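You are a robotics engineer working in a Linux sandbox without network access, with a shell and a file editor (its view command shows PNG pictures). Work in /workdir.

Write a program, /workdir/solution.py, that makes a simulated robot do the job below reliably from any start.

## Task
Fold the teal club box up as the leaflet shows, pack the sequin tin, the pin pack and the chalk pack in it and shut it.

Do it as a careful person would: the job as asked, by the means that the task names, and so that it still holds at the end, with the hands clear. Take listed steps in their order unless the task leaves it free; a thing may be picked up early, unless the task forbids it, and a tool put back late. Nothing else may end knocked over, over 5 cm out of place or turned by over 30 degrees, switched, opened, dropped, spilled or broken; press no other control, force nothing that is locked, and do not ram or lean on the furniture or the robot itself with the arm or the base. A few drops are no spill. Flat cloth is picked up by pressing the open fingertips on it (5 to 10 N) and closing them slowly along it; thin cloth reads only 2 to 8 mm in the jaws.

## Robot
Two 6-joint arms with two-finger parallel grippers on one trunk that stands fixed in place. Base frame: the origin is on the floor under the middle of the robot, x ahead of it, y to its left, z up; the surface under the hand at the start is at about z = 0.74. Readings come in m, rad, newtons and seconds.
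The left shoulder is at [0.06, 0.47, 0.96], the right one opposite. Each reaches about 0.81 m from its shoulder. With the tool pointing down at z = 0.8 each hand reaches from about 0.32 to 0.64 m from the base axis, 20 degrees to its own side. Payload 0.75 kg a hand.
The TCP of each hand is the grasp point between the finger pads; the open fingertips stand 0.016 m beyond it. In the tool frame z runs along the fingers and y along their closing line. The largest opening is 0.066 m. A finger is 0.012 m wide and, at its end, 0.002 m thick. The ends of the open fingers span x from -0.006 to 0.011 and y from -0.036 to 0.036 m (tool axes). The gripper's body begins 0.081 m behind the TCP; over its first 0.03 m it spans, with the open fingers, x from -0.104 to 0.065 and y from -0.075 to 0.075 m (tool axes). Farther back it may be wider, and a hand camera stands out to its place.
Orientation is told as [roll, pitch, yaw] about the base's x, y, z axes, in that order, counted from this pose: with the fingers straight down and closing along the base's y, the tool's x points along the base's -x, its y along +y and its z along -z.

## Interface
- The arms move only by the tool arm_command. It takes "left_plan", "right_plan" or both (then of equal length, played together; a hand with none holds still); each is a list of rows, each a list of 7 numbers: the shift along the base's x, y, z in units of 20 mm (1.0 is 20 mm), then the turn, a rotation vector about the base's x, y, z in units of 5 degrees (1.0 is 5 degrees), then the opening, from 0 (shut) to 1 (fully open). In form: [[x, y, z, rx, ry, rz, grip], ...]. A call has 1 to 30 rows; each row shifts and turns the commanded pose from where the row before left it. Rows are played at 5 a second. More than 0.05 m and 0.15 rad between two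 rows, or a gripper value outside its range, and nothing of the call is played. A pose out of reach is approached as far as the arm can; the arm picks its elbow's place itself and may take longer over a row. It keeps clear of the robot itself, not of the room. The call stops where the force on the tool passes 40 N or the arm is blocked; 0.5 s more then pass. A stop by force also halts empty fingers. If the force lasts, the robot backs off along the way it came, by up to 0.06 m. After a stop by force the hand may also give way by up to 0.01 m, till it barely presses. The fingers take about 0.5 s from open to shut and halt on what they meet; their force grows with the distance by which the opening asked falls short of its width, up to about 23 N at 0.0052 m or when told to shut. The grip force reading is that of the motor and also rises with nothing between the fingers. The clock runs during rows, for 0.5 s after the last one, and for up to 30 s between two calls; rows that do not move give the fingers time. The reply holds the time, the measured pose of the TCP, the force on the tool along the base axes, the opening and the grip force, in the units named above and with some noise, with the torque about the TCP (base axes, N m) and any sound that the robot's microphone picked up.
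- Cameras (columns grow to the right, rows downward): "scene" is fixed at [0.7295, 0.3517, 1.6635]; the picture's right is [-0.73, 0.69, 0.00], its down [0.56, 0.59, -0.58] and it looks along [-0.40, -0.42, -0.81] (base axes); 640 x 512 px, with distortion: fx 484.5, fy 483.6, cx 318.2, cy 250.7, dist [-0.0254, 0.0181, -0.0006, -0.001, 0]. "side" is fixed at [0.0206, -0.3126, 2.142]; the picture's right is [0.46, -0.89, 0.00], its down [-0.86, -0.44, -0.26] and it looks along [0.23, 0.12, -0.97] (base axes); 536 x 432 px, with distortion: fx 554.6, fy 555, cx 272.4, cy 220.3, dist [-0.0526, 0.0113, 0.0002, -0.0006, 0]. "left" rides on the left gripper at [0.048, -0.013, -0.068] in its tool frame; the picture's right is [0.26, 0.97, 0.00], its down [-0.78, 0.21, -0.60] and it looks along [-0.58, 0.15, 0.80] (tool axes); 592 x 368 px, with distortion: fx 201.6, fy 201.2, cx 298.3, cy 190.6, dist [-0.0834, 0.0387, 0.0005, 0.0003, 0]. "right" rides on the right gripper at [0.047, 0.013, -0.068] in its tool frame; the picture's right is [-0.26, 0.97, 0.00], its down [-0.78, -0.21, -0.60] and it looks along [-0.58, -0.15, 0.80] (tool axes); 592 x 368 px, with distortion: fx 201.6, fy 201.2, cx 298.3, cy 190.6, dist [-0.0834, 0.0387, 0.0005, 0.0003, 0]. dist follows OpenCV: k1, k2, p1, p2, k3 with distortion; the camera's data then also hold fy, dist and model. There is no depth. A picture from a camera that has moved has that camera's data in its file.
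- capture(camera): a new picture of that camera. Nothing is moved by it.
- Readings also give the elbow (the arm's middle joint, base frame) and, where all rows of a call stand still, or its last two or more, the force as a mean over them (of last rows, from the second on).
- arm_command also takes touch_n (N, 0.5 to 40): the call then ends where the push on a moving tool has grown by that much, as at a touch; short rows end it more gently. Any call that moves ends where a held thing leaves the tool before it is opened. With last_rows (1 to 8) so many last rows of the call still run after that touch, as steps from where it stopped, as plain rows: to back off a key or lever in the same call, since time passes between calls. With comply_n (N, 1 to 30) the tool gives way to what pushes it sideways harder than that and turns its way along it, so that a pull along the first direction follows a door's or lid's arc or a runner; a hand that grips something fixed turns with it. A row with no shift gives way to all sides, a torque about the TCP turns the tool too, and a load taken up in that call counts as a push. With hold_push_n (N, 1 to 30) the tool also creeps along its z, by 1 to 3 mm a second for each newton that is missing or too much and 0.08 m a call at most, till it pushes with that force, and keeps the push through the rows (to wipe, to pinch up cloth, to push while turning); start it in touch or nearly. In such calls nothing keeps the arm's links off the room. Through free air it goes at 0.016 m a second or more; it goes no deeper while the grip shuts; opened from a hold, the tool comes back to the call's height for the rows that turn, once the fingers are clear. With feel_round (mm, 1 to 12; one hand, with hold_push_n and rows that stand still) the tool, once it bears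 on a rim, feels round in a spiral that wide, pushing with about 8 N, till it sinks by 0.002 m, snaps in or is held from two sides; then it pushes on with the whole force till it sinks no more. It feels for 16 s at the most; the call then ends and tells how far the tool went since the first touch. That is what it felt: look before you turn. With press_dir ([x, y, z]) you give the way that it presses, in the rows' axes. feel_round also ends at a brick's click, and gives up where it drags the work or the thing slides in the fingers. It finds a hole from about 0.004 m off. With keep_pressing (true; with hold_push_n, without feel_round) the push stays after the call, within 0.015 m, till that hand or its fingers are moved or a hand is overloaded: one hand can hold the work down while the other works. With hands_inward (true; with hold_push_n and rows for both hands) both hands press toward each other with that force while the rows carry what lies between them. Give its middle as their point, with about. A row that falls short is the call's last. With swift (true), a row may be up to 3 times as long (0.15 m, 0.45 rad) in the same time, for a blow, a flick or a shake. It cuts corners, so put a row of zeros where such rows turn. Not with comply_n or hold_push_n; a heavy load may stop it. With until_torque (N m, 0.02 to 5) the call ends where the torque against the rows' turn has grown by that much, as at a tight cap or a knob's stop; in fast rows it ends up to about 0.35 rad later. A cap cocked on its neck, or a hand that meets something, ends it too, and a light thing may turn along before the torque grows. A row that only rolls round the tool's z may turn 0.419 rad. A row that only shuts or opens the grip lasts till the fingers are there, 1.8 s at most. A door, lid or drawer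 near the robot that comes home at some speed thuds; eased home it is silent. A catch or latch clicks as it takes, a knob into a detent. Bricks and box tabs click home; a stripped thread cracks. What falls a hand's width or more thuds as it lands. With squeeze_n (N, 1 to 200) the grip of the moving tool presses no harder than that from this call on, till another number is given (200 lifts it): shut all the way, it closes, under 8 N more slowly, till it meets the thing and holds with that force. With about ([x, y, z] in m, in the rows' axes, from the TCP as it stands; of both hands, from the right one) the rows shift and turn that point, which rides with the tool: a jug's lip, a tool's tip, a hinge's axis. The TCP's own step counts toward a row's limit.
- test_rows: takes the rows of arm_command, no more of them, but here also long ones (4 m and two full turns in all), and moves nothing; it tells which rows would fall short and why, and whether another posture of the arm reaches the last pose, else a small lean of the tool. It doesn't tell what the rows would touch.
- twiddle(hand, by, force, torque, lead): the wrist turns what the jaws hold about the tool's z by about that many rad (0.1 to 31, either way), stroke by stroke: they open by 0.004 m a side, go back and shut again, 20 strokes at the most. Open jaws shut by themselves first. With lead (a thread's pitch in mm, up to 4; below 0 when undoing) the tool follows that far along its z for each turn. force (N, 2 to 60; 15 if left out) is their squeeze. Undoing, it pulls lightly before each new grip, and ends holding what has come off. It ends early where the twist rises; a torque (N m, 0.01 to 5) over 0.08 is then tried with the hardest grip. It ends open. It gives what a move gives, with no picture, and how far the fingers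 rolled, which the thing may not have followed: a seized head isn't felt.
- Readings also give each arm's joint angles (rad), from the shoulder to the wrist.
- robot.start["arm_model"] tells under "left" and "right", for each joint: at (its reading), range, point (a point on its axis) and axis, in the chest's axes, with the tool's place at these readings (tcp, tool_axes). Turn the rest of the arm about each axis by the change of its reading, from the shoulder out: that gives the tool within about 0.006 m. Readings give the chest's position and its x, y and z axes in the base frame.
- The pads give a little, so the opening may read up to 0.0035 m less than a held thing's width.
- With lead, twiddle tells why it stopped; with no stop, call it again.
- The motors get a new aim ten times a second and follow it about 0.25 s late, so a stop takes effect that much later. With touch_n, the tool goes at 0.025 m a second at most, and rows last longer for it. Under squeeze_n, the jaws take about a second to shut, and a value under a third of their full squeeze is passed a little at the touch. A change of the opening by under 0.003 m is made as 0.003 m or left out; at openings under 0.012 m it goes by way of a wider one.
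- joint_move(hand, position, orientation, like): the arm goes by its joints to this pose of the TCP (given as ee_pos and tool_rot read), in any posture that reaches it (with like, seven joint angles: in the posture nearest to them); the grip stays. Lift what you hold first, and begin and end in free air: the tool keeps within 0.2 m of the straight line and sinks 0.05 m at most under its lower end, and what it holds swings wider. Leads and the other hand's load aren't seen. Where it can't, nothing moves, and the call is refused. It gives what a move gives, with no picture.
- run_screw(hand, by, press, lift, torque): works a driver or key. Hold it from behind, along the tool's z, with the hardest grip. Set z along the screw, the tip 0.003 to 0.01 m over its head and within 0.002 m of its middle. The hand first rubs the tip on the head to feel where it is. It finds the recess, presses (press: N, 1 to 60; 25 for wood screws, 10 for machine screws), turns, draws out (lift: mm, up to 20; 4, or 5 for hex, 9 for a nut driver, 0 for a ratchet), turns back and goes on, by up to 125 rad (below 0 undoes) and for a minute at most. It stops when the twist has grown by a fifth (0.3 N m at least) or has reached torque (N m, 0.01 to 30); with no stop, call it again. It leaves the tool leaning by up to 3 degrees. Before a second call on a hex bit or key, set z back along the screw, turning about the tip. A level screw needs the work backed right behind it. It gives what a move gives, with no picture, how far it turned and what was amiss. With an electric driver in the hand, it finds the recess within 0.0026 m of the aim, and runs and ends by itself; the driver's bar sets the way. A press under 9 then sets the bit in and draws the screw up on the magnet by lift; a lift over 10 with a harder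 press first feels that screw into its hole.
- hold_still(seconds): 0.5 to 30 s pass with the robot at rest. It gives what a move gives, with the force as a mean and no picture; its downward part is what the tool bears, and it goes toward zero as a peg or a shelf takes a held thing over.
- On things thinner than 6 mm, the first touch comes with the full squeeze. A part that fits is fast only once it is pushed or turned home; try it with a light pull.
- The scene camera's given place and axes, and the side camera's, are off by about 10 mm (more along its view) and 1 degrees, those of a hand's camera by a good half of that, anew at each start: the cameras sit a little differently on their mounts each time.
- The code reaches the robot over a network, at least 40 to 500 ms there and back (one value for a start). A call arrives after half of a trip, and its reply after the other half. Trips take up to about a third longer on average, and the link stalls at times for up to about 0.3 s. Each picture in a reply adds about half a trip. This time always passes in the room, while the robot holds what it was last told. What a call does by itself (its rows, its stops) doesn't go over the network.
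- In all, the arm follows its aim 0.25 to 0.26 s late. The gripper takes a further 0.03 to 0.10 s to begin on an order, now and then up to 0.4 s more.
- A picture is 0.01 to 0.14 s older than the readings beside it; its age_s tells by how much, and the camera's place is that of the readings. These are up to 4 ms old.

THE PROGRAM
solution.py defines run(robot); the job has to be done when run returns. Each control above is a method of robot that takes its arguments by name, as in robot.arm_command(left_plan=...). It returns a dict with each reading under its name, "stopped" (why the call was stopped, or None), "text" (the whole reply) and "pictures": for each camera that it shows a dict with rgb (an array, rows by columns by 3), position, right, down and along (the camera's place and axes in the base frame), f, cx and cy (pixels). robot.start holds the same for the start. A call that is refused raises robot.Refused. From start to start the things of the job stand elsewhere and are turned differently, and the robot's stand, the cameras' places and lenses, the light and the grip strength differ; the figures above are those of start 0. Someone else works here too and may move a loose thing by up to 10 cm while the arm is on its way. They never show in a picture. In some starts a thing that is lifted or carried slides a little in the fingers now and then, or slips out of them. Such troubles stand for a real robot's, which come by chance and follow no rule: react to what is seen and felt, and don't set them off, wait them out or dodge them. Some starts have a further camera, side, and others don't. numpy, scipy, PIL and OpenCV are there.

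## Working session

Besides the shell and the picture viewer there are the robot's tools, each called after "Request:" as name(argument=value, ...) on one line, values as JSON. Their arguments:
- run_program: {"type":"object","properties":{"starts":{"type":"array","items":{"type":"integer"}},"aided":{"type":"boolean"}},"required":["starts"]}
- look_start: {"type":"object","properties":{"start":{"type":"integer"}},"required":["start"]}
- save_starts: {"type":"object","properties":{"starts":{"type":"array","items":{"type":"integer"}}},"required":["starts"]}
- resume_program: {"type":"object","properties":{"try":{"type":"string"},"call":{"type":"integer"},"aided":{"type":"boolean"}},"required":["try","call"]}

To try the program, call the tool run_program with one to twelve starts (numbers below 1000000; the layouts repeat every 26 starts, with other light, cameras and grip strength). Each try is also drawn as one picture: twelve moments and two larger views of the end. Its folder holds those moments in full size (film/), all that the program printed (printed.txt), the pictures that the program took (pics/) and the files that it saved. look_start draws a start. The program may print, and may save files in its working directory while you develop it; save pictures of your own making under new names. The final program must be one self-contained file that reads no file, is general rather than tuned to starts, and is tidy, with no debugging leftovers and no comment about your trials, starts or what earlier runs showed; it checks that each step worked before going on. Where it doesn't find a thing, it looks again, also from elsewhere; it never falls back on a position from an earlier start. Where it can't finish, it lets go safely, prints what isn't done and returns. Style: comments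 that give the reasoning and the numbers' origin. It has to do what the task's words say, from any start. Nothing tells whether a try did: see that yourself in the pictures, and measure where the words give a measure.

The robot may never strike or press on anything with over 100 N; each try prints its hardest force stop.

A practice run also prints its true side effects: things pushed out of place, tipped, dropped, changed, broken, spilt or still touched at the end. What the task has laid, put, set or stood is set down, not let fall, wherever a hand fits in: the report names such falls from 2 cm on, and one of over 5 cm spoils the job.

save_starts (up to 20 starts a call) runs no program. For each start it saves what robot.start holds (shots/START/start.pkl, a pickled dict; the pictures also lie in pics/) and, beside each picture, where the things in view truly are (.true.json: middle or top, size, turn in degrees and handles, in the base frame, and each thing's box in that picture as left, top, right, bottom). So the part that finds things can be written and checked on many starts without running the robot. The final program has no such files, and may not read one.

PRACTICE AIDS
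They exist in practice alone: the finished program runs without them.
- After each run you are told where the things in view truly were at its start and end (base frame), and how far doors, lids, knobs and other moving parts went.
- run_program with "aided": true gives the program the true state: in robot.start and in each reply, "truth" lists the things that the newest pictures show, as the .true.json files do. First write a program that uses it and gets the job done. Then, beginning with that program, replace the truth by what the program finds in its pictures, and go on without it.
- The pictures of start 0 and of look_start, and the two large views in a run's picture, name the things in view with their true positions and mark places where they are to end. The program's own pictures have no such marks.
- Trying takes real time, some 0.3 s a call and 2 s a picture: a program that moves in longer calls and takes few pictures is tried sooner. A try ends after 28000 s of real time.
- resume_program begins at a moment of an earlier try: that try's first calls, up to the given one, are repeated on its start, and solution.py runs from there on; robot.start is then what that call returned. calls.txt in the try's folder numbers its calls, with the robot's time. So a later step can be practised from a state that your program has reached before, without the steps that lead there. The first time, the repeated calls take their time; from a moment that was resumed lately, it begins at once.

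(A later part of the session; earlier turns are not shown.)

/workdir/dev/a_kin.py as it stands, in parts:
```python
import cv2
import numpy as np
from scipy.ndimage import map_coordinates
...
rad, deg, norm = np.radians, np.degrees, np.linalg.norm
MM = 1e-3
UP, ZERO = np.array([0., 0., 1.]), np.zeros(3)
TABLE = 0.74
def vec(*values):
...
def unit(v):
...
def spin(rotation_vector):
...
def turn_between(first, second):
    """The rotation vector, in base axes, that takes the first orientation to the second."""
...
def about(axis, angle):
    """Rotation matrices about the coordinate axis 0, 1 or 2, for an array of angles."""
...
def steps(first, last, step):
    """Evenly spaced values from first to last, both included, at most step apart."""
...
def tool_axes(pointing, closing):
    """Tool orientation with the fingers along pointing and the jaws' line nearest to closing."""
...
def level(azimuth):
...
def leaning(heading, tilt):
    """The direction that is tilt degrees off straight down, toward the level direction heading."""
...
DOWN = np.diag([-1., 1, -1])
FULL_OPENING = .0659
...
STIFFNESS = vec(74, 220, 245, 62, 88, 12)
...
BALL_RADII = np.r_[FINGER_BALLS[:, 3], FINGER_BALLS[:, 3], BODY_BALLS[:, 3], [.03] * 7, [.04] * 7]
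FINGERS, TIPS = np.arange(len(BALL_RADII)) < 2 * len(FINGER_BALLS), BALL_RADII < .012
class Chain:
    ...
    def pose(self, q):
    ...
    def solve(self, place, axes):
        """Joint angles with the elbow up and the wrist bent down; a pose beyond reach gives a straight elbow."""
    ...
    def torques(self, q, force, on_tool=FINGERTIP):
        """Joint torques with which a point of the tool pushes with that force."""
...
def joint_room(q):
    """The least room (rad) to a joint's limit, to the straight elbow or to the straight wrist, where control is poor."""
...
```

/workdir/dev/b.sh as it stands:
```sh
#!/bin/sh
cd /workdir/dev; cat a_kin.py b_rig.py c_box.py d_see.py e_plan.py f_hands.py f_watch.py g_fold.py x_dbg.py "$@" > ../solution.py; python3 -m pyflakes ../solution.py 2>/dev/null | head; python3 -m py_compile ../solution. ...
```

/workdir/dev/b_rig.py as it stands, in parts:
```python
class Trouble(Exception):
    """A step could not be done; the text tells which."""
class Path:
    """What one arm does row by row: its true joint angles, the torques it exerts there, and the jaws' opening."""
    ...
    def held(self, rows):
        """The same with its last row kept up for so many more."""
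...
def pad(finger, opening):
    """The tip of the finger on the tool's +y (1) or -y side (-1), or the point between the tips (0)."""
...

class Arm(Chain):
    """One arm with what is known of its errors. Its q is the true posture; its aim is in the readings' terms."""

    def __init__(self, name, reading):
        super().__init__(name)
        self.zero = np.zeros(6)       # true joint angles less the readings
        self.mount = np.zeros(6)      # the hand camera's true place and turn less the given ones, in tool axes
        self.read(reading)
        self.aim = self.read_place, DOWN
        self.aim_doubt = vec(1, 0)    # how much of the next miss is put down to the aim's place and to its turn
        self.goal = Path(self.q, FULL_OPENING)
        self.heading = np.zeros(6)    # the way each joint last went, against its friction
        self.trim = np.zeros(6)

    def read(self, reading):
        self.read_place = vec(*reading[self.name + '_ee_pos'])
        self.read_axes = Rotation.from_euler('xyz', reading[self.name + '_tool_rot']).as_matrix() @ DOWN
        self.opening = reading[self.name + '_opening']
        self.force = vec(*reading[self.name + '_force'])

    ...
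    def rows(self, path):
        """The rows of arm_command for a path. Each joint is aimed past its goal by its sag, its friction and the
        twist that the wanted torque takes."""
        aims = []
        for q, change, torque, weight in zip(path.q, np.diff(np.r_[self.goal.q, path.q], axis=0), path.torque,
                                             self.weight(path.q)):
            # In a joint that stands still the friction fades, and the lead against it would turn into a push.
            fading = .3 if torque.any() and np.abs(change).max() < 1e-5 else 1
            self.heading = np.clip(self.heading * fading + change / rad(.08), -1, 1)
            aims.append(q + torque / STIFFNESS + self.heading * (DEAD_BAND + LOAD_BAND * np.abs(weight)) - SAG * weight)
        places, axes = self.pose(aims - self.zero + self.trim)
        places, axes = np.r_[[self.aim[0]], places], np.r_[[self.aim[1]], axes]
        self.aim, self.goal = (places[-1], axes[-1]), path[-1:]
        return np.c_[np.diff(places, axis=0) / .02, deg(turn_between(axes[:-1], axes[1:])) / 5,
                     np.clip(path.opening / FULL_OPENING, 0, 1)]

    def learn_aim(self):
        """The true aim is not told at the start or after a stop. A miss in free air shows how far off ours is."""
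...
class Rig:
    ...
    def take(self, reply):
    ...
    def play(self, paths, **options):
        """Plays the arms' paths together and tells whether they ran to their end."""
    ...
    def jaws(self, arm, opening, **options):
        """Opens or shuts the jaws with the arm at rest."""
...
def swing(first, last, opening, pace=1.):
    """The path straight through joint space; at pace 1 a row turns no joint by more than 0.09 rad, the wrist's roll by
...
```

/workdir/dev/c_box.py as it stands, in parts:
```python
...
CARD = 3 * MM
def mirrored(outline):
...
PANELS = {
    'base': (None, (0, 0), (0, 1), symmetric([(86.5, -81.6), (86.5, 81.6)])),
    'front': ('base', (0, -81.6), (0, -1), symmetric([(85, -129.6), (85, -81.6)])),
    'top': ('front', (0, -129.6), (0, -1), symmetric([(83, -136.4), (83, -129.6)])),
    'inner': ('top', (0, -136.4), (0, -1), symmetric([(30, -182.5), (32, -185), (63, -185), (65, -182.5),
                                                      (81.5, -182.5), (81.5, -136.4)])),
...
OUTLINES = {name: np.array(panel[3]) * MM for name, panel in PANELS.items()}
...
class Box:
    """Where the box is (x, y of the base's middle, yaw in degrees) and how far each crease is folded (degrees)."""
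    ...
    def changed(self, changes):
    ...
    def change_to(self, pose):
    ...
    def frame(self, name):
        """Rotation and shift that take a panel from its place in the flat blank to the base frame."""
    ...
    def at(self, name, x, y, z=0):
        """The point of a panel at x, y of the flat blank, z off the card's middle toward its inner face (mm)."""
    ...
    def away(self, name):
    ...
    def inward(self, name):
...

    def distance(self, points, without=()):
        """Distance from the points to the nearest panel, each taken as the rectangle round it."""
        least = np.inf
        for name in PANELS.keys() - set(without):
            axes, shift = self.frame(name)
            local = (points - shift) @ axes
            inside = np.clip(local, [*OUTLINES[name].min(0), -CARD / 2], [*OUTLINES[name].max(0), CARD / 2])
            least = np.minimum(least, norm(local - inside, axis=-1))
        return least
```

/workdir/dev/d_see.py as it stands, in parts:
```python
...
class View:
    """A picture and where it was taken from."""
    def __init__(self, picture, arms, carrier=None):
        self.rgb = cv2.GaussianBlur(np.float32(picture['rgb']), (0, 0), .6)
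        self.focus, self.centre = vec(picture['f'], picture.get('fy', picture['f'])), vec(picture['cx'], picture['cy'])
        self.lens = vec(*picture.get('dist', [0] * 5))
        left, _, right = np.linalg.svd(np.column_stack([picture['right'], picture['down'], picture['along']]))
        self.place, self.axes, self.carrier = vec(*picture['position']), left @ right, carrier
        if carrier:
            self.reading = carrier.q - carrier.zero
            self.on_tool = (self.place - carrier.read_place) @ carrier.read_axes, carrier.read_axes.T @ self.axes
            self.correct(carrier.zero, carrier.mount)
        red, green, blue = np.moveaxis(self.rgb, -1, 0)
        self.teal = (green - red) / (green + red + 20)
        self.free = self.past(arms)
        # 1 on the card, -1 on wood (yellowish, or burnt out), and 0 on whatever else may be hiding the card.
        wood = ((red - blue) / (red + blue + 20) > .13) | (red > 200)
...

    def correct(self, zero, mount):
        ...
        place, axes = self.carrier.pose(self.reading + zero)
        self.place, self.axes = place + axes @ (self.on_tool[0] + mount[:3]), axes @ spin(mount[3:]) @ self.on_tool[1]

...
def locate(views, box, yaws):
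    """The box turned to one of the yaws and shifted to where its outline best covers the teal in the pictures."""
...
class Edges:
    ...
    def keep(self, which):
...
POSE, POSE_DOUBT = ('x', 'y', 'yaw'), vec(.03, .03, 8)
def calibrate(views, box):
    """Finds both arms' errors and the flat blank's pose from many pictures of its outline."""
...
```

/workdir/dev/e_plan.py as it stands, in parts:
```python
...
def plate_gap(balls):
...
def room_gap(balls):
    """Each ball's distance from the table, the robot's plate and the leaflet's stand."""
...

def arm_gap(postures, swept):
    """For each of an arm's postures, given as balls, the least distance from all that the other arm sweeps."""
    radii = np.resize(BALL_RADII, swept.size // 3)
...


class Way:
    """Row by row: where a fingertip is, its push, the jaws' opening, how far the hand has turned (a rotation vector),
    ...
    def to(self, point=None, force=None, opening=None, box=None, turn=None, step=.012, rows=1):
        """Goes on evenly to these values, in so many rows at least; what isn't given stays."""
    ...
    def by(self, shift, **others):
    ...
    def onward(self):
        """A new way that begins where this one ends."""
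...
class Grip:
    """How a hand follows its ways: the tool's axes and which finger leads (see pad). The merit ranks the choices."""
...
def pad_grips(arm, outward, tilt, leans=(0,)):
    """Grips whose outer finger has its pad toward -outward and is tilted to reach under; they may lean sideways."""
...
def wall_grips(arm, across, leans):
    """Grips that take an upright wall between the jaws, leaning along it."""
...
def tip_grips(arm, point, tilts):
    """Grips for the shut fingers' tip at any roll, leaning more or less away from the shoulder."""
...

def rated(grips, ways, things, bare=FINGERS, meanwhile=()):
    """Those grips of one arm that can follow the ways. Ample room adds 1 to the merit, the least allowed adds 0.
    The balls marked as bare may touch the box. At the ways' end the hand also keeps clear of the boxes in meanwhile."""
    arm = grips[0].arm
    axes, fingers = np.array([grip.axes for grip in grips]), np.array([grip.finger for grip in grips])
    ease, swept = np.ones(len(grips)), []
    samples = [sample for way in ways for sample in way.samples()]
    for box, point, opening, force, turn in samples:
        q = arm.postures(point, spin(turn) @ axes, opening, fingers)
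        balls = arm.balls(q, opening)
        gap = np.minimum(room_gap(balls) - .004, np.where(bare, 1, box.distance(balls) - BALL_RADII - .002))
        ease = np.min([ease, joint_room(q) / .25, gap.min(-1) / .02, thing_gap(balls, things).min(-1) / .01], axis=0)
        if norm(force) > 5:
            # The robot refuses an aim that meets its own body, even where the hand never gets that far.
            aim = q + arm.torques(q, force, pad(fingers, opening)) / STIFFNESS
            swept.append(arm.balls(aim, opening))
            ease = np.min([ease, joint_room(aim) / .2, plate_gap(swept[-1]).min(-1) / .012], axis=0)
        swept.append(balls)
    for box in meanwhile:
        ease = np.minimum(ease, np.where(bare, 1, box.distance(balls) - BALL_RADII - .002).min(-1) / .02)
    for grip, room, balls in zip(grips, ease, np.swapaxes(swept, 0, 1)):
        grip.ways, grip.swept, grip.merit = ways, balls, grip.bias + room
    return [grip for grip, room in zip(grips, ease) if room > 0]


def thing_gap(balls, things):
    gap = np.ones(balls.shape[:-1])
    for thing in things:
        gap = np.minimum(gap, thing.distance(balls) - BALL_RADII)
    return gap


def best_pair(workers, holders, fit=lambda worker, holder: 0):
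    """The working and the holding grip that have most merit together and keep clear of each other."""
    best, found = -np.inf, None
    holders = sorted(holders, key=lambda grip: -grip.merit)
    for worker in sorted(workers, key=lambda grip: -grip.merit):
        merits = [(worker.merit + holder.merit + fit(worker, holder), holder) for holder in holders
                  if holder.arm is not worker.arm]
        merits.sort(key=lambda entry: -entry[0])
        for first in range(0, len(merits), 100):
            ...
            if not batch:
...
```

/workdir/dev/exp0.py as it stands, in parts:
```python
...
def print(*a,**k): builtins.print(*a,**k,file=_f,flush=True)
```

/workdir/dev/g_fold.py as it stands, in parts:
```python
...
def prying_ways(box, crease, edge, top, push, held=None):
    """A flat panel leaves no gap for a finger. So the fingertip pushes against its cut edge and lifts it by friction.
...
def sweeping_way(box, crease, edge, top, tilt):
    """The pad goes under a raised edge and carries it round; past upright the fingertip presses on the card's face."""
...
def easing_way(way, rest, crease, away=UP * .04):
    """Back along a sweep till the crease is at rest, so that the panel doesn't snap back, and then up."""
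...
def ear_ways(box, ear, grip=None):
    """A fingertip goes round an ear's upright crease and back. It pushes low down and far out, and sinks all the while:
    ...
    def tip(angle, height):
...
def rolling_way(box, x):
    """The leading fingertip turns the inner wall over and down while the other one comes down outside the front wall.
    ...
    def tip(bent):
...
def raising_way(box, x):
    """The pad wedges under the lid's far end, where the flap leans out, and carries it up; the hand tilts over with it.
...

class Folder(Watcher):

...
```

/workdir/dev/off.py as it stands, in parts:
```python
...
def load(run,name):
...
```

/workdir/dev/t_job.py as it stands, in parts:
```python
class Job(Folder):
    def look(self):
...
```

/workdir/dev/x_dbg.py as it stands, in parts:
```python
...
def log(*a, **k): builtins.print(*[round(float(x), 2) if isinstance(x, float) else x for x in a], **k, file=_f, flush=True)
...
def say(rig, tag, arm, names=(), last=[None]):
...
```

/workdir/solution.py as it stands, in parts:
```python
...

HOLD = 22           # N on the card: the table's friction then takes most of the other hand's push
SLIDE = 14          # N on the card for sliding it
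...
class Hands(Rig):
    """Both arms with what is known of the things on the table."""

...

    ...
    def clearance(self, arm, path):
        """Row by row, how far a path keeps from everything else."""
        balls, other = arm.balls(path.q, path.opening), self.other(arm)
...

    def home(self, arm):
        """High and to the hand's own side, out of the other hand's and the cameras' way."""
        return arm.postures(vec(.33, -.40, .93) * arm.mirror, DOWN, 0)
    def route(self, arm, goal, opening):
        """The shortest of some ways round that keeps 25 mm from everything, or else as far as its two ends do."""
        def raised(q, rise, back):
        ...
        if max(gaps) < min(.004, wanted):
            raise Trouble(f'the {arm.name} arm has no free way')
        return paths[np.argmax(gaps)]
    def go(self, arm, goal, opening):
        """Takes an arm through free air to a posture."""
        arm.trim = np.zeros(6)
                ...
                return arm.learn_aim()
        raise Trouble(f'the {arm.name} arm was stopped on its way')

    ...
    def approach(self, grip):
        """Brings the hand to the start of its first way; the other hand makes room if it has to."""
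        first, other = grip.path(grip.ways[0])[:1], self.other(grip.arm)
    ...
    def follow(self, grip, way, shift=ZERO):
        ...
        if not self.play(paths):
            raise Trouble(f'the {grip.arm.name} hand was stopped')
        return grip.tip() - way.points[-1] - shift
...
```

Request:
run_program(starts=[23,11,12,0], aided=true)

```text
start 23: the program crashed; ended at 7 s after 3 calls; force stops 0; side effects: none; picture: runs/060_start23/film.png
truly, at the start (base frame, m): teal club box middle [0.392, -0.147, 0.741], turned -6.0 degrees; sequin tin middle [0.557, -0.383, 0.75], turned -59.0 degrees; teal club box inside top [0.392, -0.145, 0.743], turned -6.0 degrees; pin pack middle [0.311, -0.419, 0.75], turned -86.0 degrees; chalk pack middle [0.303, 0.243, 0.749], turned -34.0 degrees; teal club box left lid wing middle [0.313, 0.071, 0.741], turned to 0.0 degrees (shut 90.0, open 0.0); teal club box left back ear middle [0.293, -0.031, 0.741], turned to 0.0 degrees (shut 90.0, open 0.0); teal club box lid middle [0.413, 0.058, 0.741], turned to 0.0 degrees (shut 90.0, open 0.0); teal club box back wall middle [0.403, -0.042, 0.741], turned to -0.0 degrees (shut 90.0, open 0.0); teal club box inner wall middle [0.376, -0.306, 0.741], turned to 0.0 degrees (shut 90.0, open 0.0); teal club box left side middle [0.282, -0.136, 0.741], turned to 0.0 degrees (shut 90.0, open 0.0); teal club box lid flap middle [0.423, 0.154, 0.741], turned to 0.0 degrees (shut 90.0, open 0.0); teal club box wall top middle [0.378, -0.28, 0.741], turned to -0.0 degrees (shut 90.0, open 0.0); teal club box front wall middle [0.381, -0.252, 0.741], turned to -0.0 degrees (shut 90.0, open 0.0); teal club box right front ear middle [0.491, -0.265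, 0.741], turned to -0.0 degrees (shut 90.0, open 0.0); teal club box right lid wing middle [0.513, 0.051, 0.741], turned to 0.0 degrees (shut 90.0, open 0.0)
truly, at the end (base frame, m): teal club box middle [0.392, -0.147, 0.741], turned -6.0 degrees; sequin tin middle [0.557, -0.383, 0.75], turned -59.0 degrees; teal club box inside top [0.392, -0.145, 0.743], turned -6.0 degrees; pin pack middle [0.311, -0.419, 0.75], turned -86.0 degrees; chalk pack middle [0.303, 0.243, 0.749], turned -34.0 degrees; teal club box inner wall middle [0.376, -0.306, 0.741], turned to 0.0 degrees (shut 90.0, open 0.0); white lead middle [0.38, 0.503, 0.743]; teal club box wall top middle [0.378, -0.28, 0.741], turned to -0.0 degrees (shut 90.0, open 0.0); teal club box front wall middle [0.381, -0.252, 0.741], turned to -0.0 degrees (shut 90.0, open 0.0); teal club box left front ear middle [0.271, -0.243, 0.741], turned to -0.0 degrees (shut 90.0, open 0.0); white plug middle [0.359, 0.599, 0.746], turned 0.0 degrees; teal club box right front ear middle [0.491, -0.265, 0.741], turned to -0.0 degrees (shut 90.0, open 0.0); white plug middle [0.401, 0.599, 0.746], turned 0.0 degrees; teal club box left side middle [0.282, -0.136, 0.741], turned to 0.0 degrees (shut 90.0, open 0.0); teal club box lid flap middle [0.423, 0.154, 0.741], turned to 0.0 degrees (shut 90.0, open 0.0); teal club box right side middle [0.502, -0.158, 0.741], turned to 0.0 degrees (shut 90.0, open 0.0)
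truly, parts that move: teal club box left lid wing turns from 90 (shut) to 0 (open) degrees: 0 at the start, 0 to 0 on the way, 0 at the end; teal club box left back ear turns from 90 (shut) to 0 (open) degrees: 0 at the start, 0 to 0 on the way, 0 at the end; teal club box lid turns from 90 (shut) to 0 (open) degrees: 0 at the start, 0 to 0 on the way, 0 at the end; teal club box back wall turns from 90 (shut) to 0 (open) degrees: -0 at the start, -0 to -0 on the way, -0 at the end; teal club box inner wall turns from 90 (shut) to 0 (open) degrees: 0 at the start, 0 to 0 on the way, 0 at the end; teal club box left side turns from 90 (shut) to 0 (open) degrees: 0 at the start, 0 to 0 on the way, 0 at the end; teal club box lid flap turns from 90 (shut) to 0 (open) degrees: 0 at the start, 0 to 0 on the way, 0 at the end; teal club box wall top turns from 90 (shut) to 0 (open) degrees: -0 at the start, -0 to -0 on the way, -0 at the end
Traceback (most recent call last):
  File "solution.py", line 1365, in run
    try: main(robot)
         ~~~~^^^^^^^
  File "solution.py", line 1369, in main
    job.survey(); log('cpu',time.process_time(),'wall',time.time()-t0,'sim',job.reply['time_s'])
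    ~~~~~~~~~~^^
  File "solution.py", line 1007, in survey
    blank = locate(self.fixed_views(), blank, range(-180, 180, 5))
                   ~~~~~~~~~~~~~~~~^^
  File "solution.py", line 981, in fixed_views
    return [self.view(camera) for camera in ('scene', 'side') if camera in self.robot.start['pictures']]
            ~~~~~~~~~^^^^^^^^
  File "solution.py", line 976, in view
    self.take(reply)
    ~~~~~~~~~^^^^^^^
  File "solution.py", line 273, in take
    arm.read(reply)
    ~~~~~~~~^^^^^^^
  File "solution.py", line 211, in read
    self.read_place = vec(*reading[self.name + '_ee_pos'])
                           ~~~~~~~^^^^^^^^^^^^^^^^^^^^^^^
KeyError: 'left_ee_pos'

start 11: the program crashed; ended at 7 s after 3 calls; force stops 0; side effects: none; picture: runs/060_start11/film.png
truly, at the start (base frame, m): teal club box middle [0.353, -0.105, 0.741], turned -17.0 degrees; sequin tin middle [0.466, -0.497, 0.75], turned 90.0 degrees; teal club box inside top [0.354, -0.103, 0.743], turned -17.0 degrees; pin pack middle [0.321, -0.419, 0.75], turned 35.0 degrees; chalk pack middle [0.334, 0.286, 0.749], turned 1.0 degrees; teal club box left back ear middle [0.278, 0.028, 0.741], turned to 0.0 degrees (shut 90.0, open 0.0); teal club box left side middle [0.247, -0.073, 0.741], turned to 0.0 degrees (shut 90.0, open 0.0); teal club box right front ear middle [0.428, -0.24, 0.741], turned to -0.0 degrees (shut 90.0, open 0.0); teal club box back wall middle [0.384, -0.003, 0.741], turned to -0.0 degrees (shut 90.0, open 0.0); teal club box left lid wing middle [0.318, 0.125, 0.741], turned to 0.0 degrees (shut 90.0, open 0.0); teal club box inner wall middle [0.307, -0.258, 0.741], turned to 0.0 degrees (shut 90.0, open 0.0); teal club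 box wall top middle [0.315, -0.232, 0.741], turned to -0.0 degrees (shut 90.0, open 0.0); teal club box lid middle [0.413, 0.093, 0.741], turned to 0.0 degrees (shut 90.0, open 0.0); teal club box front wall middle [0.323, -0.206, 0.741], turned to -0.0 degrees (shut 90.0, open 0.0); teal club box left front ear middle [0.216, -0.176, 0.741], turned to -0.0 degrees (shut 90.0, open 0.0); teal club box right back ear middle [0.489, -0.036, 0.741], turned to 0.0 degrees (shut 90.0, open 0.0)
truly, at the end (base frame, m): teal club box middle [0.353, -0.105, 0.741], turned -17.0 degrees; sequin tin middle [0.466, -0.497, 0.75], turned 90.0 degrees; teal club box inside top [0.354, -0.103, 0.743], turned -17.0 degrees; pin pack middle [0.321, -0.419, 0.75], turned 35.0 degrees; chalk pack middle [0.334, 0.286, 0.749], turned 1.0 degrees; white lead middle [0.38, 0.503, 0.743]; teal club box inner wall middle [0.307, -0.258, 0.741], turned to 0.0 degrees (shut 90.0, open 0.0); teal club box wall top middle [0.315, -0.232, 0.741], turned to -0.0 degrees (shut 90.0, open 0.0); teal club box right front ear middle [0.428, -0.24, 0.741], turned to -0.0 degrees (shut 90.0, open 0.0); teal club box front wall middle [0.323, -0.206, 0.741], turned to -0.0 degrees (shut 90.0, open 0.0); white plug middle [0.359, 0.599, 0.746], turned 0.0 degrees; white plug middle [0.401, 0.599, 0.746], turned 0.0 degrees; teal club box lid flap middle [0.441, 0.185, 0.741], turned to 0.0 degrees (shut 90.0, open 0.0); teal club box left front ear middle [0.216, -0.176, 0.741], turned to -0.0 degrees (shut 90.0, open 0.0); teal club box left lid wing middle [0.318, 0.125, 0.741], turned to 0.0 degrees (shut 90.0, open 0.0); teal club box right side middle [0.459, -0.137, 0.741], turned to 0.0 degrees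 (shut 90.0, open 0.0)
truly, parts that move: teal club box left back ear turns from 90 (shut) to 0 (open) degrees: 0 at the start, 0 to 0 on the way, 0 at the end; teal club box left side turns from 90 (shut) to 0 (open) degrees: 0 at the start, 0 to 0 on the way, 0 at the end; teal club box right front ear turns from 90 (shut) to 0 (open) degrees: -0 at the start, -0 to -0 on the way, -0 at the end; teal club box back wall turns from 90 (shut) to 0 (open) degrees: -0 at the start, -0 to -0 on the way, -0 at the end; teal club box left lid wing turns from 90 (shut) to 0 (open) degrees: 0 at the start, 0 to 0 on the way, 0 at the end; teal club box inner wall turns from 90 (shut) to 0 (open) degrees: 0 at the start, 0 to 0 on the way, 0 at the end; teal club box wall top turns from 90 (shut) to 0 (open) degrees: -0 at the start, -0 to -0 on the way, -0 at the end; teal club box lid turns from 90 (shut) to 0 (open) degrees: 0 at the start, 0 to 0 on the way, 0 at the end
Traceback (most recent call last):
  File "solution.py", line 1365, in run
    try: main(robot)
         ~~~~^^^^^^^
  File "solution.py", line 1369, in main
    job.survey(); log('cpu',time.process_time(),'wall',time.time()-t0,'sim',job.reply['time_s'])
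    ~~~~~~~~~~^^
  File "solution.py", line 1007, in survey
    blank = locate(self.fixed_views(), blank, range(-180, 180, 5))
                   ~~~~~~~~~~~~~~~~^^
  File "solution.py", line 981, in fixed_views
    return [self.view(camera) for camera in ('scene', 'side') if camera in self.robot.start['pictures']]
            ~~~~~~~~~^^^^^^^^
  File "solution.py", line 976, in view
    self.take(reply)
    ~~~~~~~~~^^^^^^^
  File "solution.py", line 273, in take
    arm.read(reply)
    ~~~~~~~~^^^^^^^
  File "solution.py", line 211, in read
    self.read_place = vec(*reading[self.name + '_ee_pos'])
                           ~~~~~~~^^^^^^^^^^^^^^^^^^^^^^^
KeyError: 'left_ee_pos'

start 12: the program crashed; ended at 7 s after 3 calls; force stops 0; side effects: none; picture: runs/060_start12/film.png
truly, at the start (base frame, m): teal club box middle [0.361, -0.132, 0.741], turned 23.0 degrees; sequin tin middle [0.287, -0.431, 0.75], turned 0.0 degrees; teal club box inside top [0.36, -0.131, 0.743], turned 23.0 degrees; pin pack middle [0.585, -0.394, 0.75], turned 94.0 degrees; chalk pack middle [0.422, 0.32, 0.749], turned -76.0 degrees; teal club box right back ear middle [0.422, 0.008, 0.741], turned to 0.0 degrees (shut 90.0, open 0.0); teal club box back wall middle [0.32, -0.035, 0.741], turned to -0.0 degrees (shut 90.0, open 0.0); teal club box right lid wing middle [0.372, 0.1, 0.741], turned to 0.0 degrees (shut 90.0, open 0.0); teal club box lid middle [0.281, 0.058, 0.741], turned to -0.0 degrees (shut 90.0, open 0.0); teal club box inner wall middle [0.423, -0.28, 0.741], turned to -0.0 degrees (shut 90.0, open 0.0); teal club box wall top middle [0.413, -0.255, 0.741], turned to -0.0 degrees (shut 90.0, open 0.0); teal club box left front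 ear middle [0.301, -0.274, 0.741], turned to -0.0 degrees (shut 90.0, open 0.0); teal club box right side middle [0.463, -0.089, 0.741], turned to 0.0 degrees (shut 90.0, open 0.0); teal club box lid flap middle [0.243, 0.146, 0.741], turned to 0.0 degrees (shut 90.0, open 0.0); teal club box left lid wing middle [0.187, 0.021, 0.741], turned to 0.0 degrees (shut 90.0, open 0.0); teal club box left back ear middle [0.218, -0.078, 0.741], turned to 0.0 degrees (shut 90.0, open 0.0)
truly, at the end (base frame, m): teal club box middle [0.361, -0.132, 0.741], turned 23.0 degrees; sequin tin middle [0.287, -0.431, 0.75], turned 0.0 degrees; teal club box inside top [0.36, -0.131, 0.743], turned 23.0 degrees; pin pack middle [0.585, -0.394, 0.75], turned 94.0 degrees; chalk pack middle [0.422, 0.32, 0.749], turned -76.0 degrees; white lead middle [0.38, 0.503, 0.743]; teal club box left front ear middle [0.301, -0.274, 0.741], turned to -0.0 degrees (shut 90.0, open 0.0); teal club box inner wall middle [0.423, -0.28, 0.741], turned to -0.0 degrees (shut 90.0, open 0.0); teal club box wall top middle [0.413, -0.255, 0.741], turned to -0.0 degrees (shut 90.0, open 0.0); teal club box front wall middle [0.402, -0.23, 0.741], turned to -0.0 degrees (shut 90.0, open 0.0); white plug middle [0.359, 0.599, 0.746], turned 0.0 degrees; white plug middle [0.401, 0.599, 0.746], turned 0.0 degrees; teal club box left side middle [0.259, -0.175, 0.741], turned to 0.0 degrees (shut 90.0, open 0.0); teal club box right front ear middle [0.505, -0.188, 0.741], turned to -0.0 degrees (shut 90.0, open 0.0); teal club box lid flap middle [0.243, 0.146, 0.741], turned to 0.0 degrees (shut 90.0, open 0.0); teal club box right lid wing middle [0.372, 0.1, 0.741], turned to 0.0 degrees (shut 90.0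, open 0.0)
truly, parts that move: teal club box right back ear turns from 90 (shut) to 0 (open) degrees: 0 at the start, 0 to 0 on the way, 0 at the end; teal club box back wall turns from 90 (shut) to 0 (open) degrees: -0 at the start, -0 to -0 on the way, -0 at the end; teal club box right lid wing turns from 90 (shut) to 0 (open) degrees: 0 at the start, 0 to 0 on the way, 0 at the end; teal club box lid turns from 90 (shut) to 0 (open) degrees: -0 at the start, -0 to -0 on the way, -0 at the end; teal club box inner wall turns from 90 (shut) to 0 (open) degrees: -0 at the start, -0 to -0 on the way, -0 at the end; teal club box wall top turns from 90 (shut) to 0 (open) degrees: -0 at the start, -0 to -0 on the way, -0 at the end; teal club box left front ear turns from 90 (shut) to 0 (open) degrees: -0 at the start, -0 to -0 on the way, -0 at the end; teal club box right side turns from 90 (shut) to 0 (open) degrees: 0 at the start, 0 to 0 on the way, 0 at the end
Traceback (most recent call last):
  File "solution.py", line 1365, in run
    try: main(robot)
         ~~~~^^^^^^^
  File "solution.py", line 1369, in main
    job.survey(); log('cpu',time.process_time(),'wall',time.time()-t0,'sim',job.reply['time_s'])
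    ~~~~~~~~~~^^
  File "solution.py", line 1007, in survey
    blank = locate(self.fixed_views(), blank, range(-180, 180, 5))
                   ~~~~~~~~~~~~~~~~^^
  File "solution.py", line 981, in fixed_views
    return [self.view(camera) for camera in ('scene', 'side') if camera in self.robot.start['pictures']]
            ~~~~~~~~~^^^^^^^^
  File "solution.py", line 976, in view
    self.take(reply)
    ~~~~~~~~~^^^^^^^
  File "solution.py", line 273, in take
    arm.read(reply)
    ~~~~~~~~^^^^^^^
  File "solution.py", line 211, in read
    self.read_place = vec(*reading[self.name + '_ee_pos'])
                           ~~~~~~~^^^^^^^^^^^^^^^^^^^^^^^
KeyError: 'left_ee_pos'

start 0: the program crashed; ended at 7 s after 3 calls; force stops 0; side effects: none; picture: runs/060_start0/film.png
truly, at the start (base frame, m): teal club box middle [0.395, -0.118, 0.741], turned -145.0 degrees; sequin tin middle [0.389, -0.507, 0.75], turned 45.0 degrees; teal club box inside top [0.395, -0.119, 0.743], turned -145.0 degrees; pin pack middle [0.337, -0.359, 0.75], turned 28.0 degrees; chalk pack middle [0.395, 0.308, 0.749], turned -115.0 degrees; teal club box inner wall middle [0.303, 0.014, 0.741], turned to 0.0 degrees (shut 90.0, open 0.0); teal club box wall top middle [0.319, -0.008, 0.741], turned to -0.0 degrees (shut 90.0, open 0.0); teal club box front wall middle [0.334, -0.031, 0.741], turned to -0.0 degrees (shut 90.0, open 0.0); teal club box right front ear middle [0.242, -0.092, 0.741], turned to -0.0 degrees (shut 90.0, open 0.0); teal club box left front ear middle [0.424, 0.033, 0.741], turned to -0.0 degrees (shut 90.0, open 0.0); teal club box right side middle [0.304, -0.181, 0.741], turned to 0.0 degrees (shut 90.0, open 0.0); teal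 club box left side middle [0.485, -0.055, 0.741], turned to 0.0 degrees (shut 90.0, open 0.0); teal club box right back ear middle [0.364, -0.267, 0.741], turned to 0.0 degrees (shut 90.0, open 0.0); teal club box right lid wing middle [0.431, -0.347, 0.741], turned to 0.0 degrees (shut 90.0, open 0.0); teal club box back wall middle [0.455, -0.205, 0.741], turned to -0.0 degrees (shut 90.0, open 0.0); teal club box left back ear middle [0.545, -0.141, 0.741], turned to 0.0 degrees (shut 90.0, open 0.0)
truly, at the end (base frame, m): teal club box middle [0.395, -0.118, 0.741], turned -145.0 degrees; sequin tin middle [0.389, -0.507, 0.75], turned 45.0 degrees; teal club box inside top [0.395, -0.119, 0.743], turned -145.0 degrees; pin pack middle [0.337, -0.359, 0.75], turned 28.0 degrees; chalk pack middle [0.395, 0.308, 0.749], turned -115.0 degrees; teal club box right lid wing middle [0.431, -0.347, 0.741], turned to 0.0 degrees (shut 90.0, open 0.0); white lead middle [0.38, 0.503, 0.743]; teal club box right back ear middle [0.364, -0.267, 0.741], turned to 0.0 degrees (shut 90.0, open 0.0); teal club box lid middle [0.512, -0.287, 0.741], turned to 0.0 degrees (shut 90.0, open 0.0); white plug middle [0.359, 0.599, 0.746], turned 0.0 degrees; teal club box right side middle [0.304, -0.181, 0.741], turned to 0.0 degrees (shut 90.0, open 0.0); white plug middle [0.401, 0.599, 0.746], turned 0.0 degrees; teal club box back wall middle [0.455, -0.205, 0.741], turned to -0.0 degrees (shut 90.0, open 0.0); teal club box lid flap middle [0.567, -0.366, 0.741], turned to 0.0 degrees (shut 90.0, open 0.0); teal club box left lid wing middle [0.596, -0.233, 0.741], turned to 0.0 degrees (shut 90.0, open 0.0); teal club box right front ear middle [0.242, -0.092, 0.741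], turned to -0.0 degrees (shut 90.0, open 0.0)
truly, parts that move: teal club box inner wall turns from 90 (shut) to 0 (open) degrees: 0 at the start, 0 to 0 on the way, 0 at the end; teal club box wall top turns from 90 (shut) to 0 (open) degrees: -0 at the start, -0 to -0 on the way, -0 at the end; teal club box front wall turns from 90 (shut) to 0 (open) degrees: -0 at the start, -0 to -0 on the way, -0 at the end; teal club box right front ear turns from 90 (shut) to 0 (open) degrees: -0 at the start, -0 to -0 on the way, -0 at the end; teal club box left front ear turns from 90 (shut) to 0 (open) degrees: -0 at the start, -0 to -0 on the way, -0 at the end; teal club box right side turns from 90 (shut) to 0 (open) degrees: 0 at the start, 0 to 0 on the way, 0 at the end; teal club box left side turns from 90 (shut) to 0 (open) degrees: 0 at the start, 0 to 0 on the way, 0 at the end; teal club box right back ear turns from 90 (shut) to 0 (open) degrees: 0 at the start, 0 to 0 on the way, 0 at the end
Traceback (most recent call last):
  File "solution.py", line 1365, in run
    try: main(robot)
         ~~~~^^^^^^^
  File "solution.py", line 1369, in main
    job.survey(); log('cpu',time.process_time(),'wall',time.time()-t0,'sim',job.reply['time_s'])
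    ~~~~~~~~~~^^
  File "solution.py", line 1007, in survey
    blank = locate(self.fixed_views(), blank, range(-180, 180, 5))
                   ~~~~~~~~~~~~~~~~^^
  File "solution.py", line 981, in fixed_views
    return [self.view(camera) for camera in ('scene', 'side') if camera in self.robot.start['pictures']]
            ~~~~~~~~~^^^^^^^^
  File "solution.py", line 976, in view
    self.take(reply)
    ~~~~~~~~~^^^^^^^
  File "solution.py", line 273, in take
    arm.read(reply)
    ~~~~~~~~^^^^^^^
  File "solution.py", line 211, in read
    self.read_place = vec(*reading[self.name + '_ee_pos'])
                           ~~~~~~~^^^^^^^^^^^^^^^^^^^^^^^
KeyError: 'left_ee_pos'
```

```bash
cd /workdir; for d in $(ls -d runs/*/ | tail -4); do echo $d; grep -v '^view' $d/out.txt; grep '^view' $d/out.txt | cut -d' ' -f3- | tr '\n' '|'; echo; done
```

```text
runs/060_start0/

runs/060_start11/

runs/060_start12/

runs/060_start23/
```

```bash
cd /workdir/dev; cp -r /workdir/dev /tmp/dev_bak_ctx6; df -h /workdir | tail -1; python3 - <<'E'
import json,glob,collections
seen=collections.defaultdict(list)
for n in range(26):
    for f in glob.glob('/workdir/shots/%d/pics/*.true.json'%n):
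        for t in json.load(open(f))['things']:
            if 'club box' not in t['name'] and t['name'] not in('sequin tin','pin pack','chalk pack'):
                e=(n,tuple(round(v,2) for v in t.get('centre',t.get('top',[0]))),tuple(round(v,2) for v in t.get('size',[])))
                if e not in seen[t['name']]: seen[t['name']].append(e)
for k,v in seen.items(): print(k,len(v),v[:3])
E
python3 - <<'E'
import re
def sub(f,a,b,n=1):
    s=open(f).read(); assert s.count(a)>=1,(f,a); open(f,'w').write(s.replace(a,b) if n==0 else s.replace(a,b,n))
sub('b_rig.py','''class Arm(Chain):''','''def camera_axes(picture):
    """A camera's right, down and along, made exactly square again after their rounding."""
    left, _, right = np.linalg.svd(np.column_stack([picture['right'], picture['down'], picture['along']]))
    return left @ right


class Arm(Chain):''')
sub('b_rig.py','''        self.read(reading)
        self.aim =''','''        self.read(reading)
        picture = reading['pictures'][name]
        self.camera = (vec(*picture['position']) - self.read_place) @ self.read_axes, self.read_axes.T @ camera_axes(picture)
        self.load = None              # points on what the jaws carry, in tool axes
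        self.aim =''')
sub('b_rig.py','np.clip(path.opening / FULL_OPENING, 0, 1)]','np.clip(path.opening / FULL_OPENING, 0, 1) * (self.load is None)]')
sub('b_rig.py','''    def read(self, reading):
        self.read_place =''','''    def read(self, reading):
        self.read_place =''')
sub('d_see.py','''        left, _, right = np.linalg.svd(np.column_stack([picture['right'], picture['down'], picture['along']]))
        self.place, self.axes, self.carrier = vec(*picture['position']), left @ right, carrier
        if carrier:
            self.reading = carrier.q - carrier.zero
            self.on_tool = (self.place - carrier.read_place) @ carrier.read_axes, carrier.read_axes.T @ self.axes
''','''        self.place, self.axes, self.carrier = vec(*picture['position']), camera_axes(picture), carrier
        if carrier:
            tool = self.axes @ carrier.camera[1].T
            self.reading = carrier.solve(self.place - tool @ carrier.camera[0], tool)
''')
sub('d_see.py','''        self.place, self.axes = place + axes @ (self.on_tool[0] + mount[:3]), axes @ spin(mount[3:]) @ self.on_tool[1]''',
'''        self.place = place + axes @ (self.carrier.camera[0] + mount[:3])
        self.axes = axes @ spin(mount[3:]) @ self.carrier.camera[1]''')
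s=open('c_box.py').read()
s=s[:s.index('    def distance(self, points, without=())')]+'''    @cached_property
    def top(self):
        return max(self.corners(name)[:, 2].max() for name in PANELS) + CARD / 2

    def distance(self, points, names=PANELS):
        """Distance from the points to the nearest panel, each taken as the rectangle round it."""
        least = np.inf
        for name in names:
            axes, shift = self.frame(name)
            local = (points - shift) @ axes
            inside = np.clip(local, [*OUTLINES[name].min(0), -CARD / 2], [*OUTLINES[name].max(0), CARD / 2])
            least = np.minimum(least, norm(local - inside, axis=-1))
        return least


# The things to pack, in the task's order, with their length, width and height in mm.
SIZES = {'sequin tin': (50, 50, 20), 'pin pack': (62, 42, 20), 'chalk pack': (70, 36, 19)}


class Item:
    """One of the things to pack, lying flat at a pose (x, y, yaw in degrees) on a floor of that height."""

    def __init__(self, name, pose, floor=TABLE):
        self.name, self.pose, self.floor = name, vec(*pose), floor
        self.size = vec(*SIZES[name]) * MM
        self.round = self.size[0] == self.size[1]
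        self.axes = about(2, rad(pose[2]))
        self.middle = vec(*pose[:2], floor + self.size[2] / 2)

    def corners(self):
        """Points round its lower rim, then the same round its upper rim."""
        ring = level(np.arange(0, 360, 15)[:, None]).T[0, :, :2] if self.round else [(1, 1), (-1, 1), (-1, -1), (1, -1)]
        return np.array([(x, y, z) for z in (-1, 1) for x, y in ring]) * self.size / 2 @ self.axes.T + self.middle

    def distance(self, points):
        x, y, z = np.moveaxis(np.abs((points - self.middle) @ self.axes), -1, 0)
        local = np.stack([np.hypot(x, y), 0 * y, z] if self.round else [x, y, z], -1)
        return norm(np.maximum(local - self.size / 2, 0), axis=-1)

    def offset(self, other):
        """How far another pose of it is from this one, at its worst corner."""
        turn = 0 if self.round else (other.pose[2] - self.pose[2] + 90) % 180 - 90
        return norm(other.middle - self.middle) + abs(rad(turn)) * self.size[0] / 2
'''
s=s.replace("ring = level(np.arange(0, 360, 15)[:, None]).T[0, :, :2] if self.round else","ring = [level(angle)[:2] for angle in range(0, 360, 15)] if self.round else")
open('c_box.py','w').write(s)
sub('a_kin.py','import cv2\n','from functools import cached_property\nfrom itertools import product\n\nimport cv2\n')
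s=open('e_plan.py').read()
a=s.index('def rated('); b=s.index('def best_pair(')
s=s[:a]+'''def rated(grips, ways, things, bare=FINGERS, meanwhile=()):
    """Those grips of one arm that can follow the ways. Ample room adds 1 to the merit, the least allowed adds 0.
    The balls marked as bare may touch the box. At the ways' end the hand also keeps clear of the boxes in meanwhile."""
    arm, samples = grips[0].arm, [sample for way in ways for sample in way.samples()]
    axes, fingers = np.array([grip.axes for grip in grips]), np.array([grip.finger for grip in grips])
    postures = np.array([arm.postures(point, spin(turn) @ axes, opening, fingers) for _, point, opening, _, turn in samples])
    ease = np.minimum(joint_room(postures).min(0) / .25, 1)
    able, swept = np.flatnonzero(ease > 0), []
    if not able.size:
        return []
    ease, fingers = ease[able], fingers[able]
    for (box, _, opening, force, _), q in zip(samples, postures[:, able]):
        balls = arm.balls(q, opening)
        gap = np.minimum(room_gap(balls) - .004, np.where(bare, 1, box_gap(balls, box) - .002))
        ease = np.min([ease, gap.min(-1) / .02, thing_gap(balls, things).min(-1) / .01], axis=0)
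        if norm(force) > 5:
            # The robot refuses an aim that meets its own body, even where the hand never gets that far.
            aim = q + arm.torques(q, force, pad(fingers, opening)) / STIFFNESS
            swept.append(arm.balls(aim, opening))
            ease = np.min([ease, joint_room(aim) / .2, plate_gap(swept[-1]).min(-1) / .012], axis=0)
        swept.append(balls)
    for box in meanwhile:
        ease = np.minimum(ease, np.where(bare, 1, box_gap(balls, box) - .002).min(-1) / .02)
    for index, room, balls in zip(able, ease, np.swapaxes(swept, 0, 1)):
        grips[index].ways, grips[index].swept, grips[index].merit = ways, balls, grips[index].bias + room
    return [grips[index] for index in able[ease > 0]]


def best(grips, what):
    if not grips:
        raise Trouble(f'no hand reaches {what}')
    return max(grips, key=lambda grip: grip.merit)


def crowding(gap):
    """The merit that two hands lose by coming closer to each other than 40 mm."""
    return min(0, (gap - .04) / .02) if gap > .012 else -np.inf


def best_pair(workers, holders, fit=lambda worker, holder: 0):
    """The working and the holding grip that have most merit together and keep clear of each other."""
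    most, found = -np.inf, None
    for worker in sorted(workers, key=lambda grip: -grip.merit):
        merits = [(worker.merit + holder.merit + fit(worker, holder), holder) for holder in holders
                  if holder.arm is not worker.arm]
        merits.sort(key=lambda entry: -entry[0])
        for first in range(0, len(merits), 50):
            batch = [(merit, holder) for merit, holder in merits[first:first + 50] if merit > most]
            if not batch:
                break
            gaps = arm_gap(np.array([holder.swept[-2:] for _, holder in batch]), worker.swept).min(-1)
            for (merit, holder), gap in zip(batch, gaps):
                if merit + crowding(gap) > most:
                    most, found = merit + crowding(gap), (worker, holder)
    log('pair', len(workers), len(holders), round(most, 2), *([found[0].arm.name, round(found[0].merit, 2), round(found[1].merit, 2), arm_gap(found[1].swept[-1], found[0].swept) * 1000] if found else []))
    if not found:
        raise Trouble('the hands cannot both reach the box')
    return found
'''
s=s.replace('''def arm_gap(''','''def box_gap(balls, box):
    """Each ball's distance from the box; for those well above it, their height over it will do."""
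    gap = balls[..., 2] - box.top
    near = gap - BALL_RADII < .06
    gap[near] = box.distance(balls[near])
    return gap - BALL_RADII


def thing_gap(balls, things):
    return np.min([np.ones(balls.shape[:-1])] + [thing.distance(balls) - BALL_RADII for thing in things], axis=0)


def arm_gap(''',1)
open('e_plan.py','w').write(s)
E
cat > f_hands.py <<'E'


# ---------------------------------------------------------------- the hands at work

HOLD = 22           # N on the card: the table's friction then takes most of the other hand's push
SLIDE = 14          # N on the card for sliding it
TABLE_FRICTION = .44
TILTS = 15, 28, 40  # degrees; a fingertip that leans further skids when it presses


class Hands(Rig):
    """Both arms with what is known of the things on the table."""

    def __init__(self, robot):
        super().__init__(robot)
        self.box = None
        self.items = {}
        self.holds = {}     # for a hand that presses on the box: its grip

    def obstacles(self, but=None):
        return [item for name, item in self.items.items() if name != but]

    def clearance(self, arm, path):
        """Row by row, how far a path keeps from everything else."""
        balls, other = arm.balls(path.q, path.opening), self.other(arm)
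        gaps = [room_gap(balls), thing_gap(balls, self.obstacles()), balls[..., 2] - TABLE - BALL_RADII]
        if self.box:
            gaps.append(box_gap(balls, self.box))
        gap = np.minimum(np.min(gaps, axis=(0, 2)), arm_gap(balls, other.balls(other.q, other.opening)) - .01)
        if arm.load is not None:
            points = arm.point(path.q[:, None], arm.load)
            for distance in [thing.distance(points) for thing in [self.box, *self.obstacles()]] + [points[..., 2] - TABLE]:
                gap = np.minimum(gap, distance.min(1))
        return gap

    def home(self, arm):
        """High and to the hand's own side, out of the other hand's and the cameras' way."""
        return arm.postures(vec(.33, -.40, .93) * arm.mirror, DOWN, 0)

    def route(self, arm, goal, opening):
        """The shortest of some ways round that keeps 25 mm from everything, or else as far as its two ends do."""
        def raised(q, rise, back):
            place, axes = arm.pose(q)
            return arm.solve(place + UP * rise + unit((arm.shoulder - place) * vec(1, 1, 0)) * back, axes)

        start, home = arm.goal.q[-1], self.home(arm)
        detours = [[[]] + [[via] for via in (raised(q, rise, back) for rise in (.04, .09, .15, .21) for back in (0, .06))
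                           if joint_room(via) > -.1] for q in (start, goal)]
        routes = [[start, *out, *middle, *back, goal] for out in detours[0] for back in detours[1] for middle in ([], [home])]
        paths = sorted((sum((swing(a, b, opening) for a, b in zip(r[1:], r[2:])), swing(r[0], r[1], opening))
                        for r in routes), key=len)
        wanted = min(.025, self.clearance(arm, Path([start, goal], opening)).min() - .002)
        gaps = []
        for path in paths:
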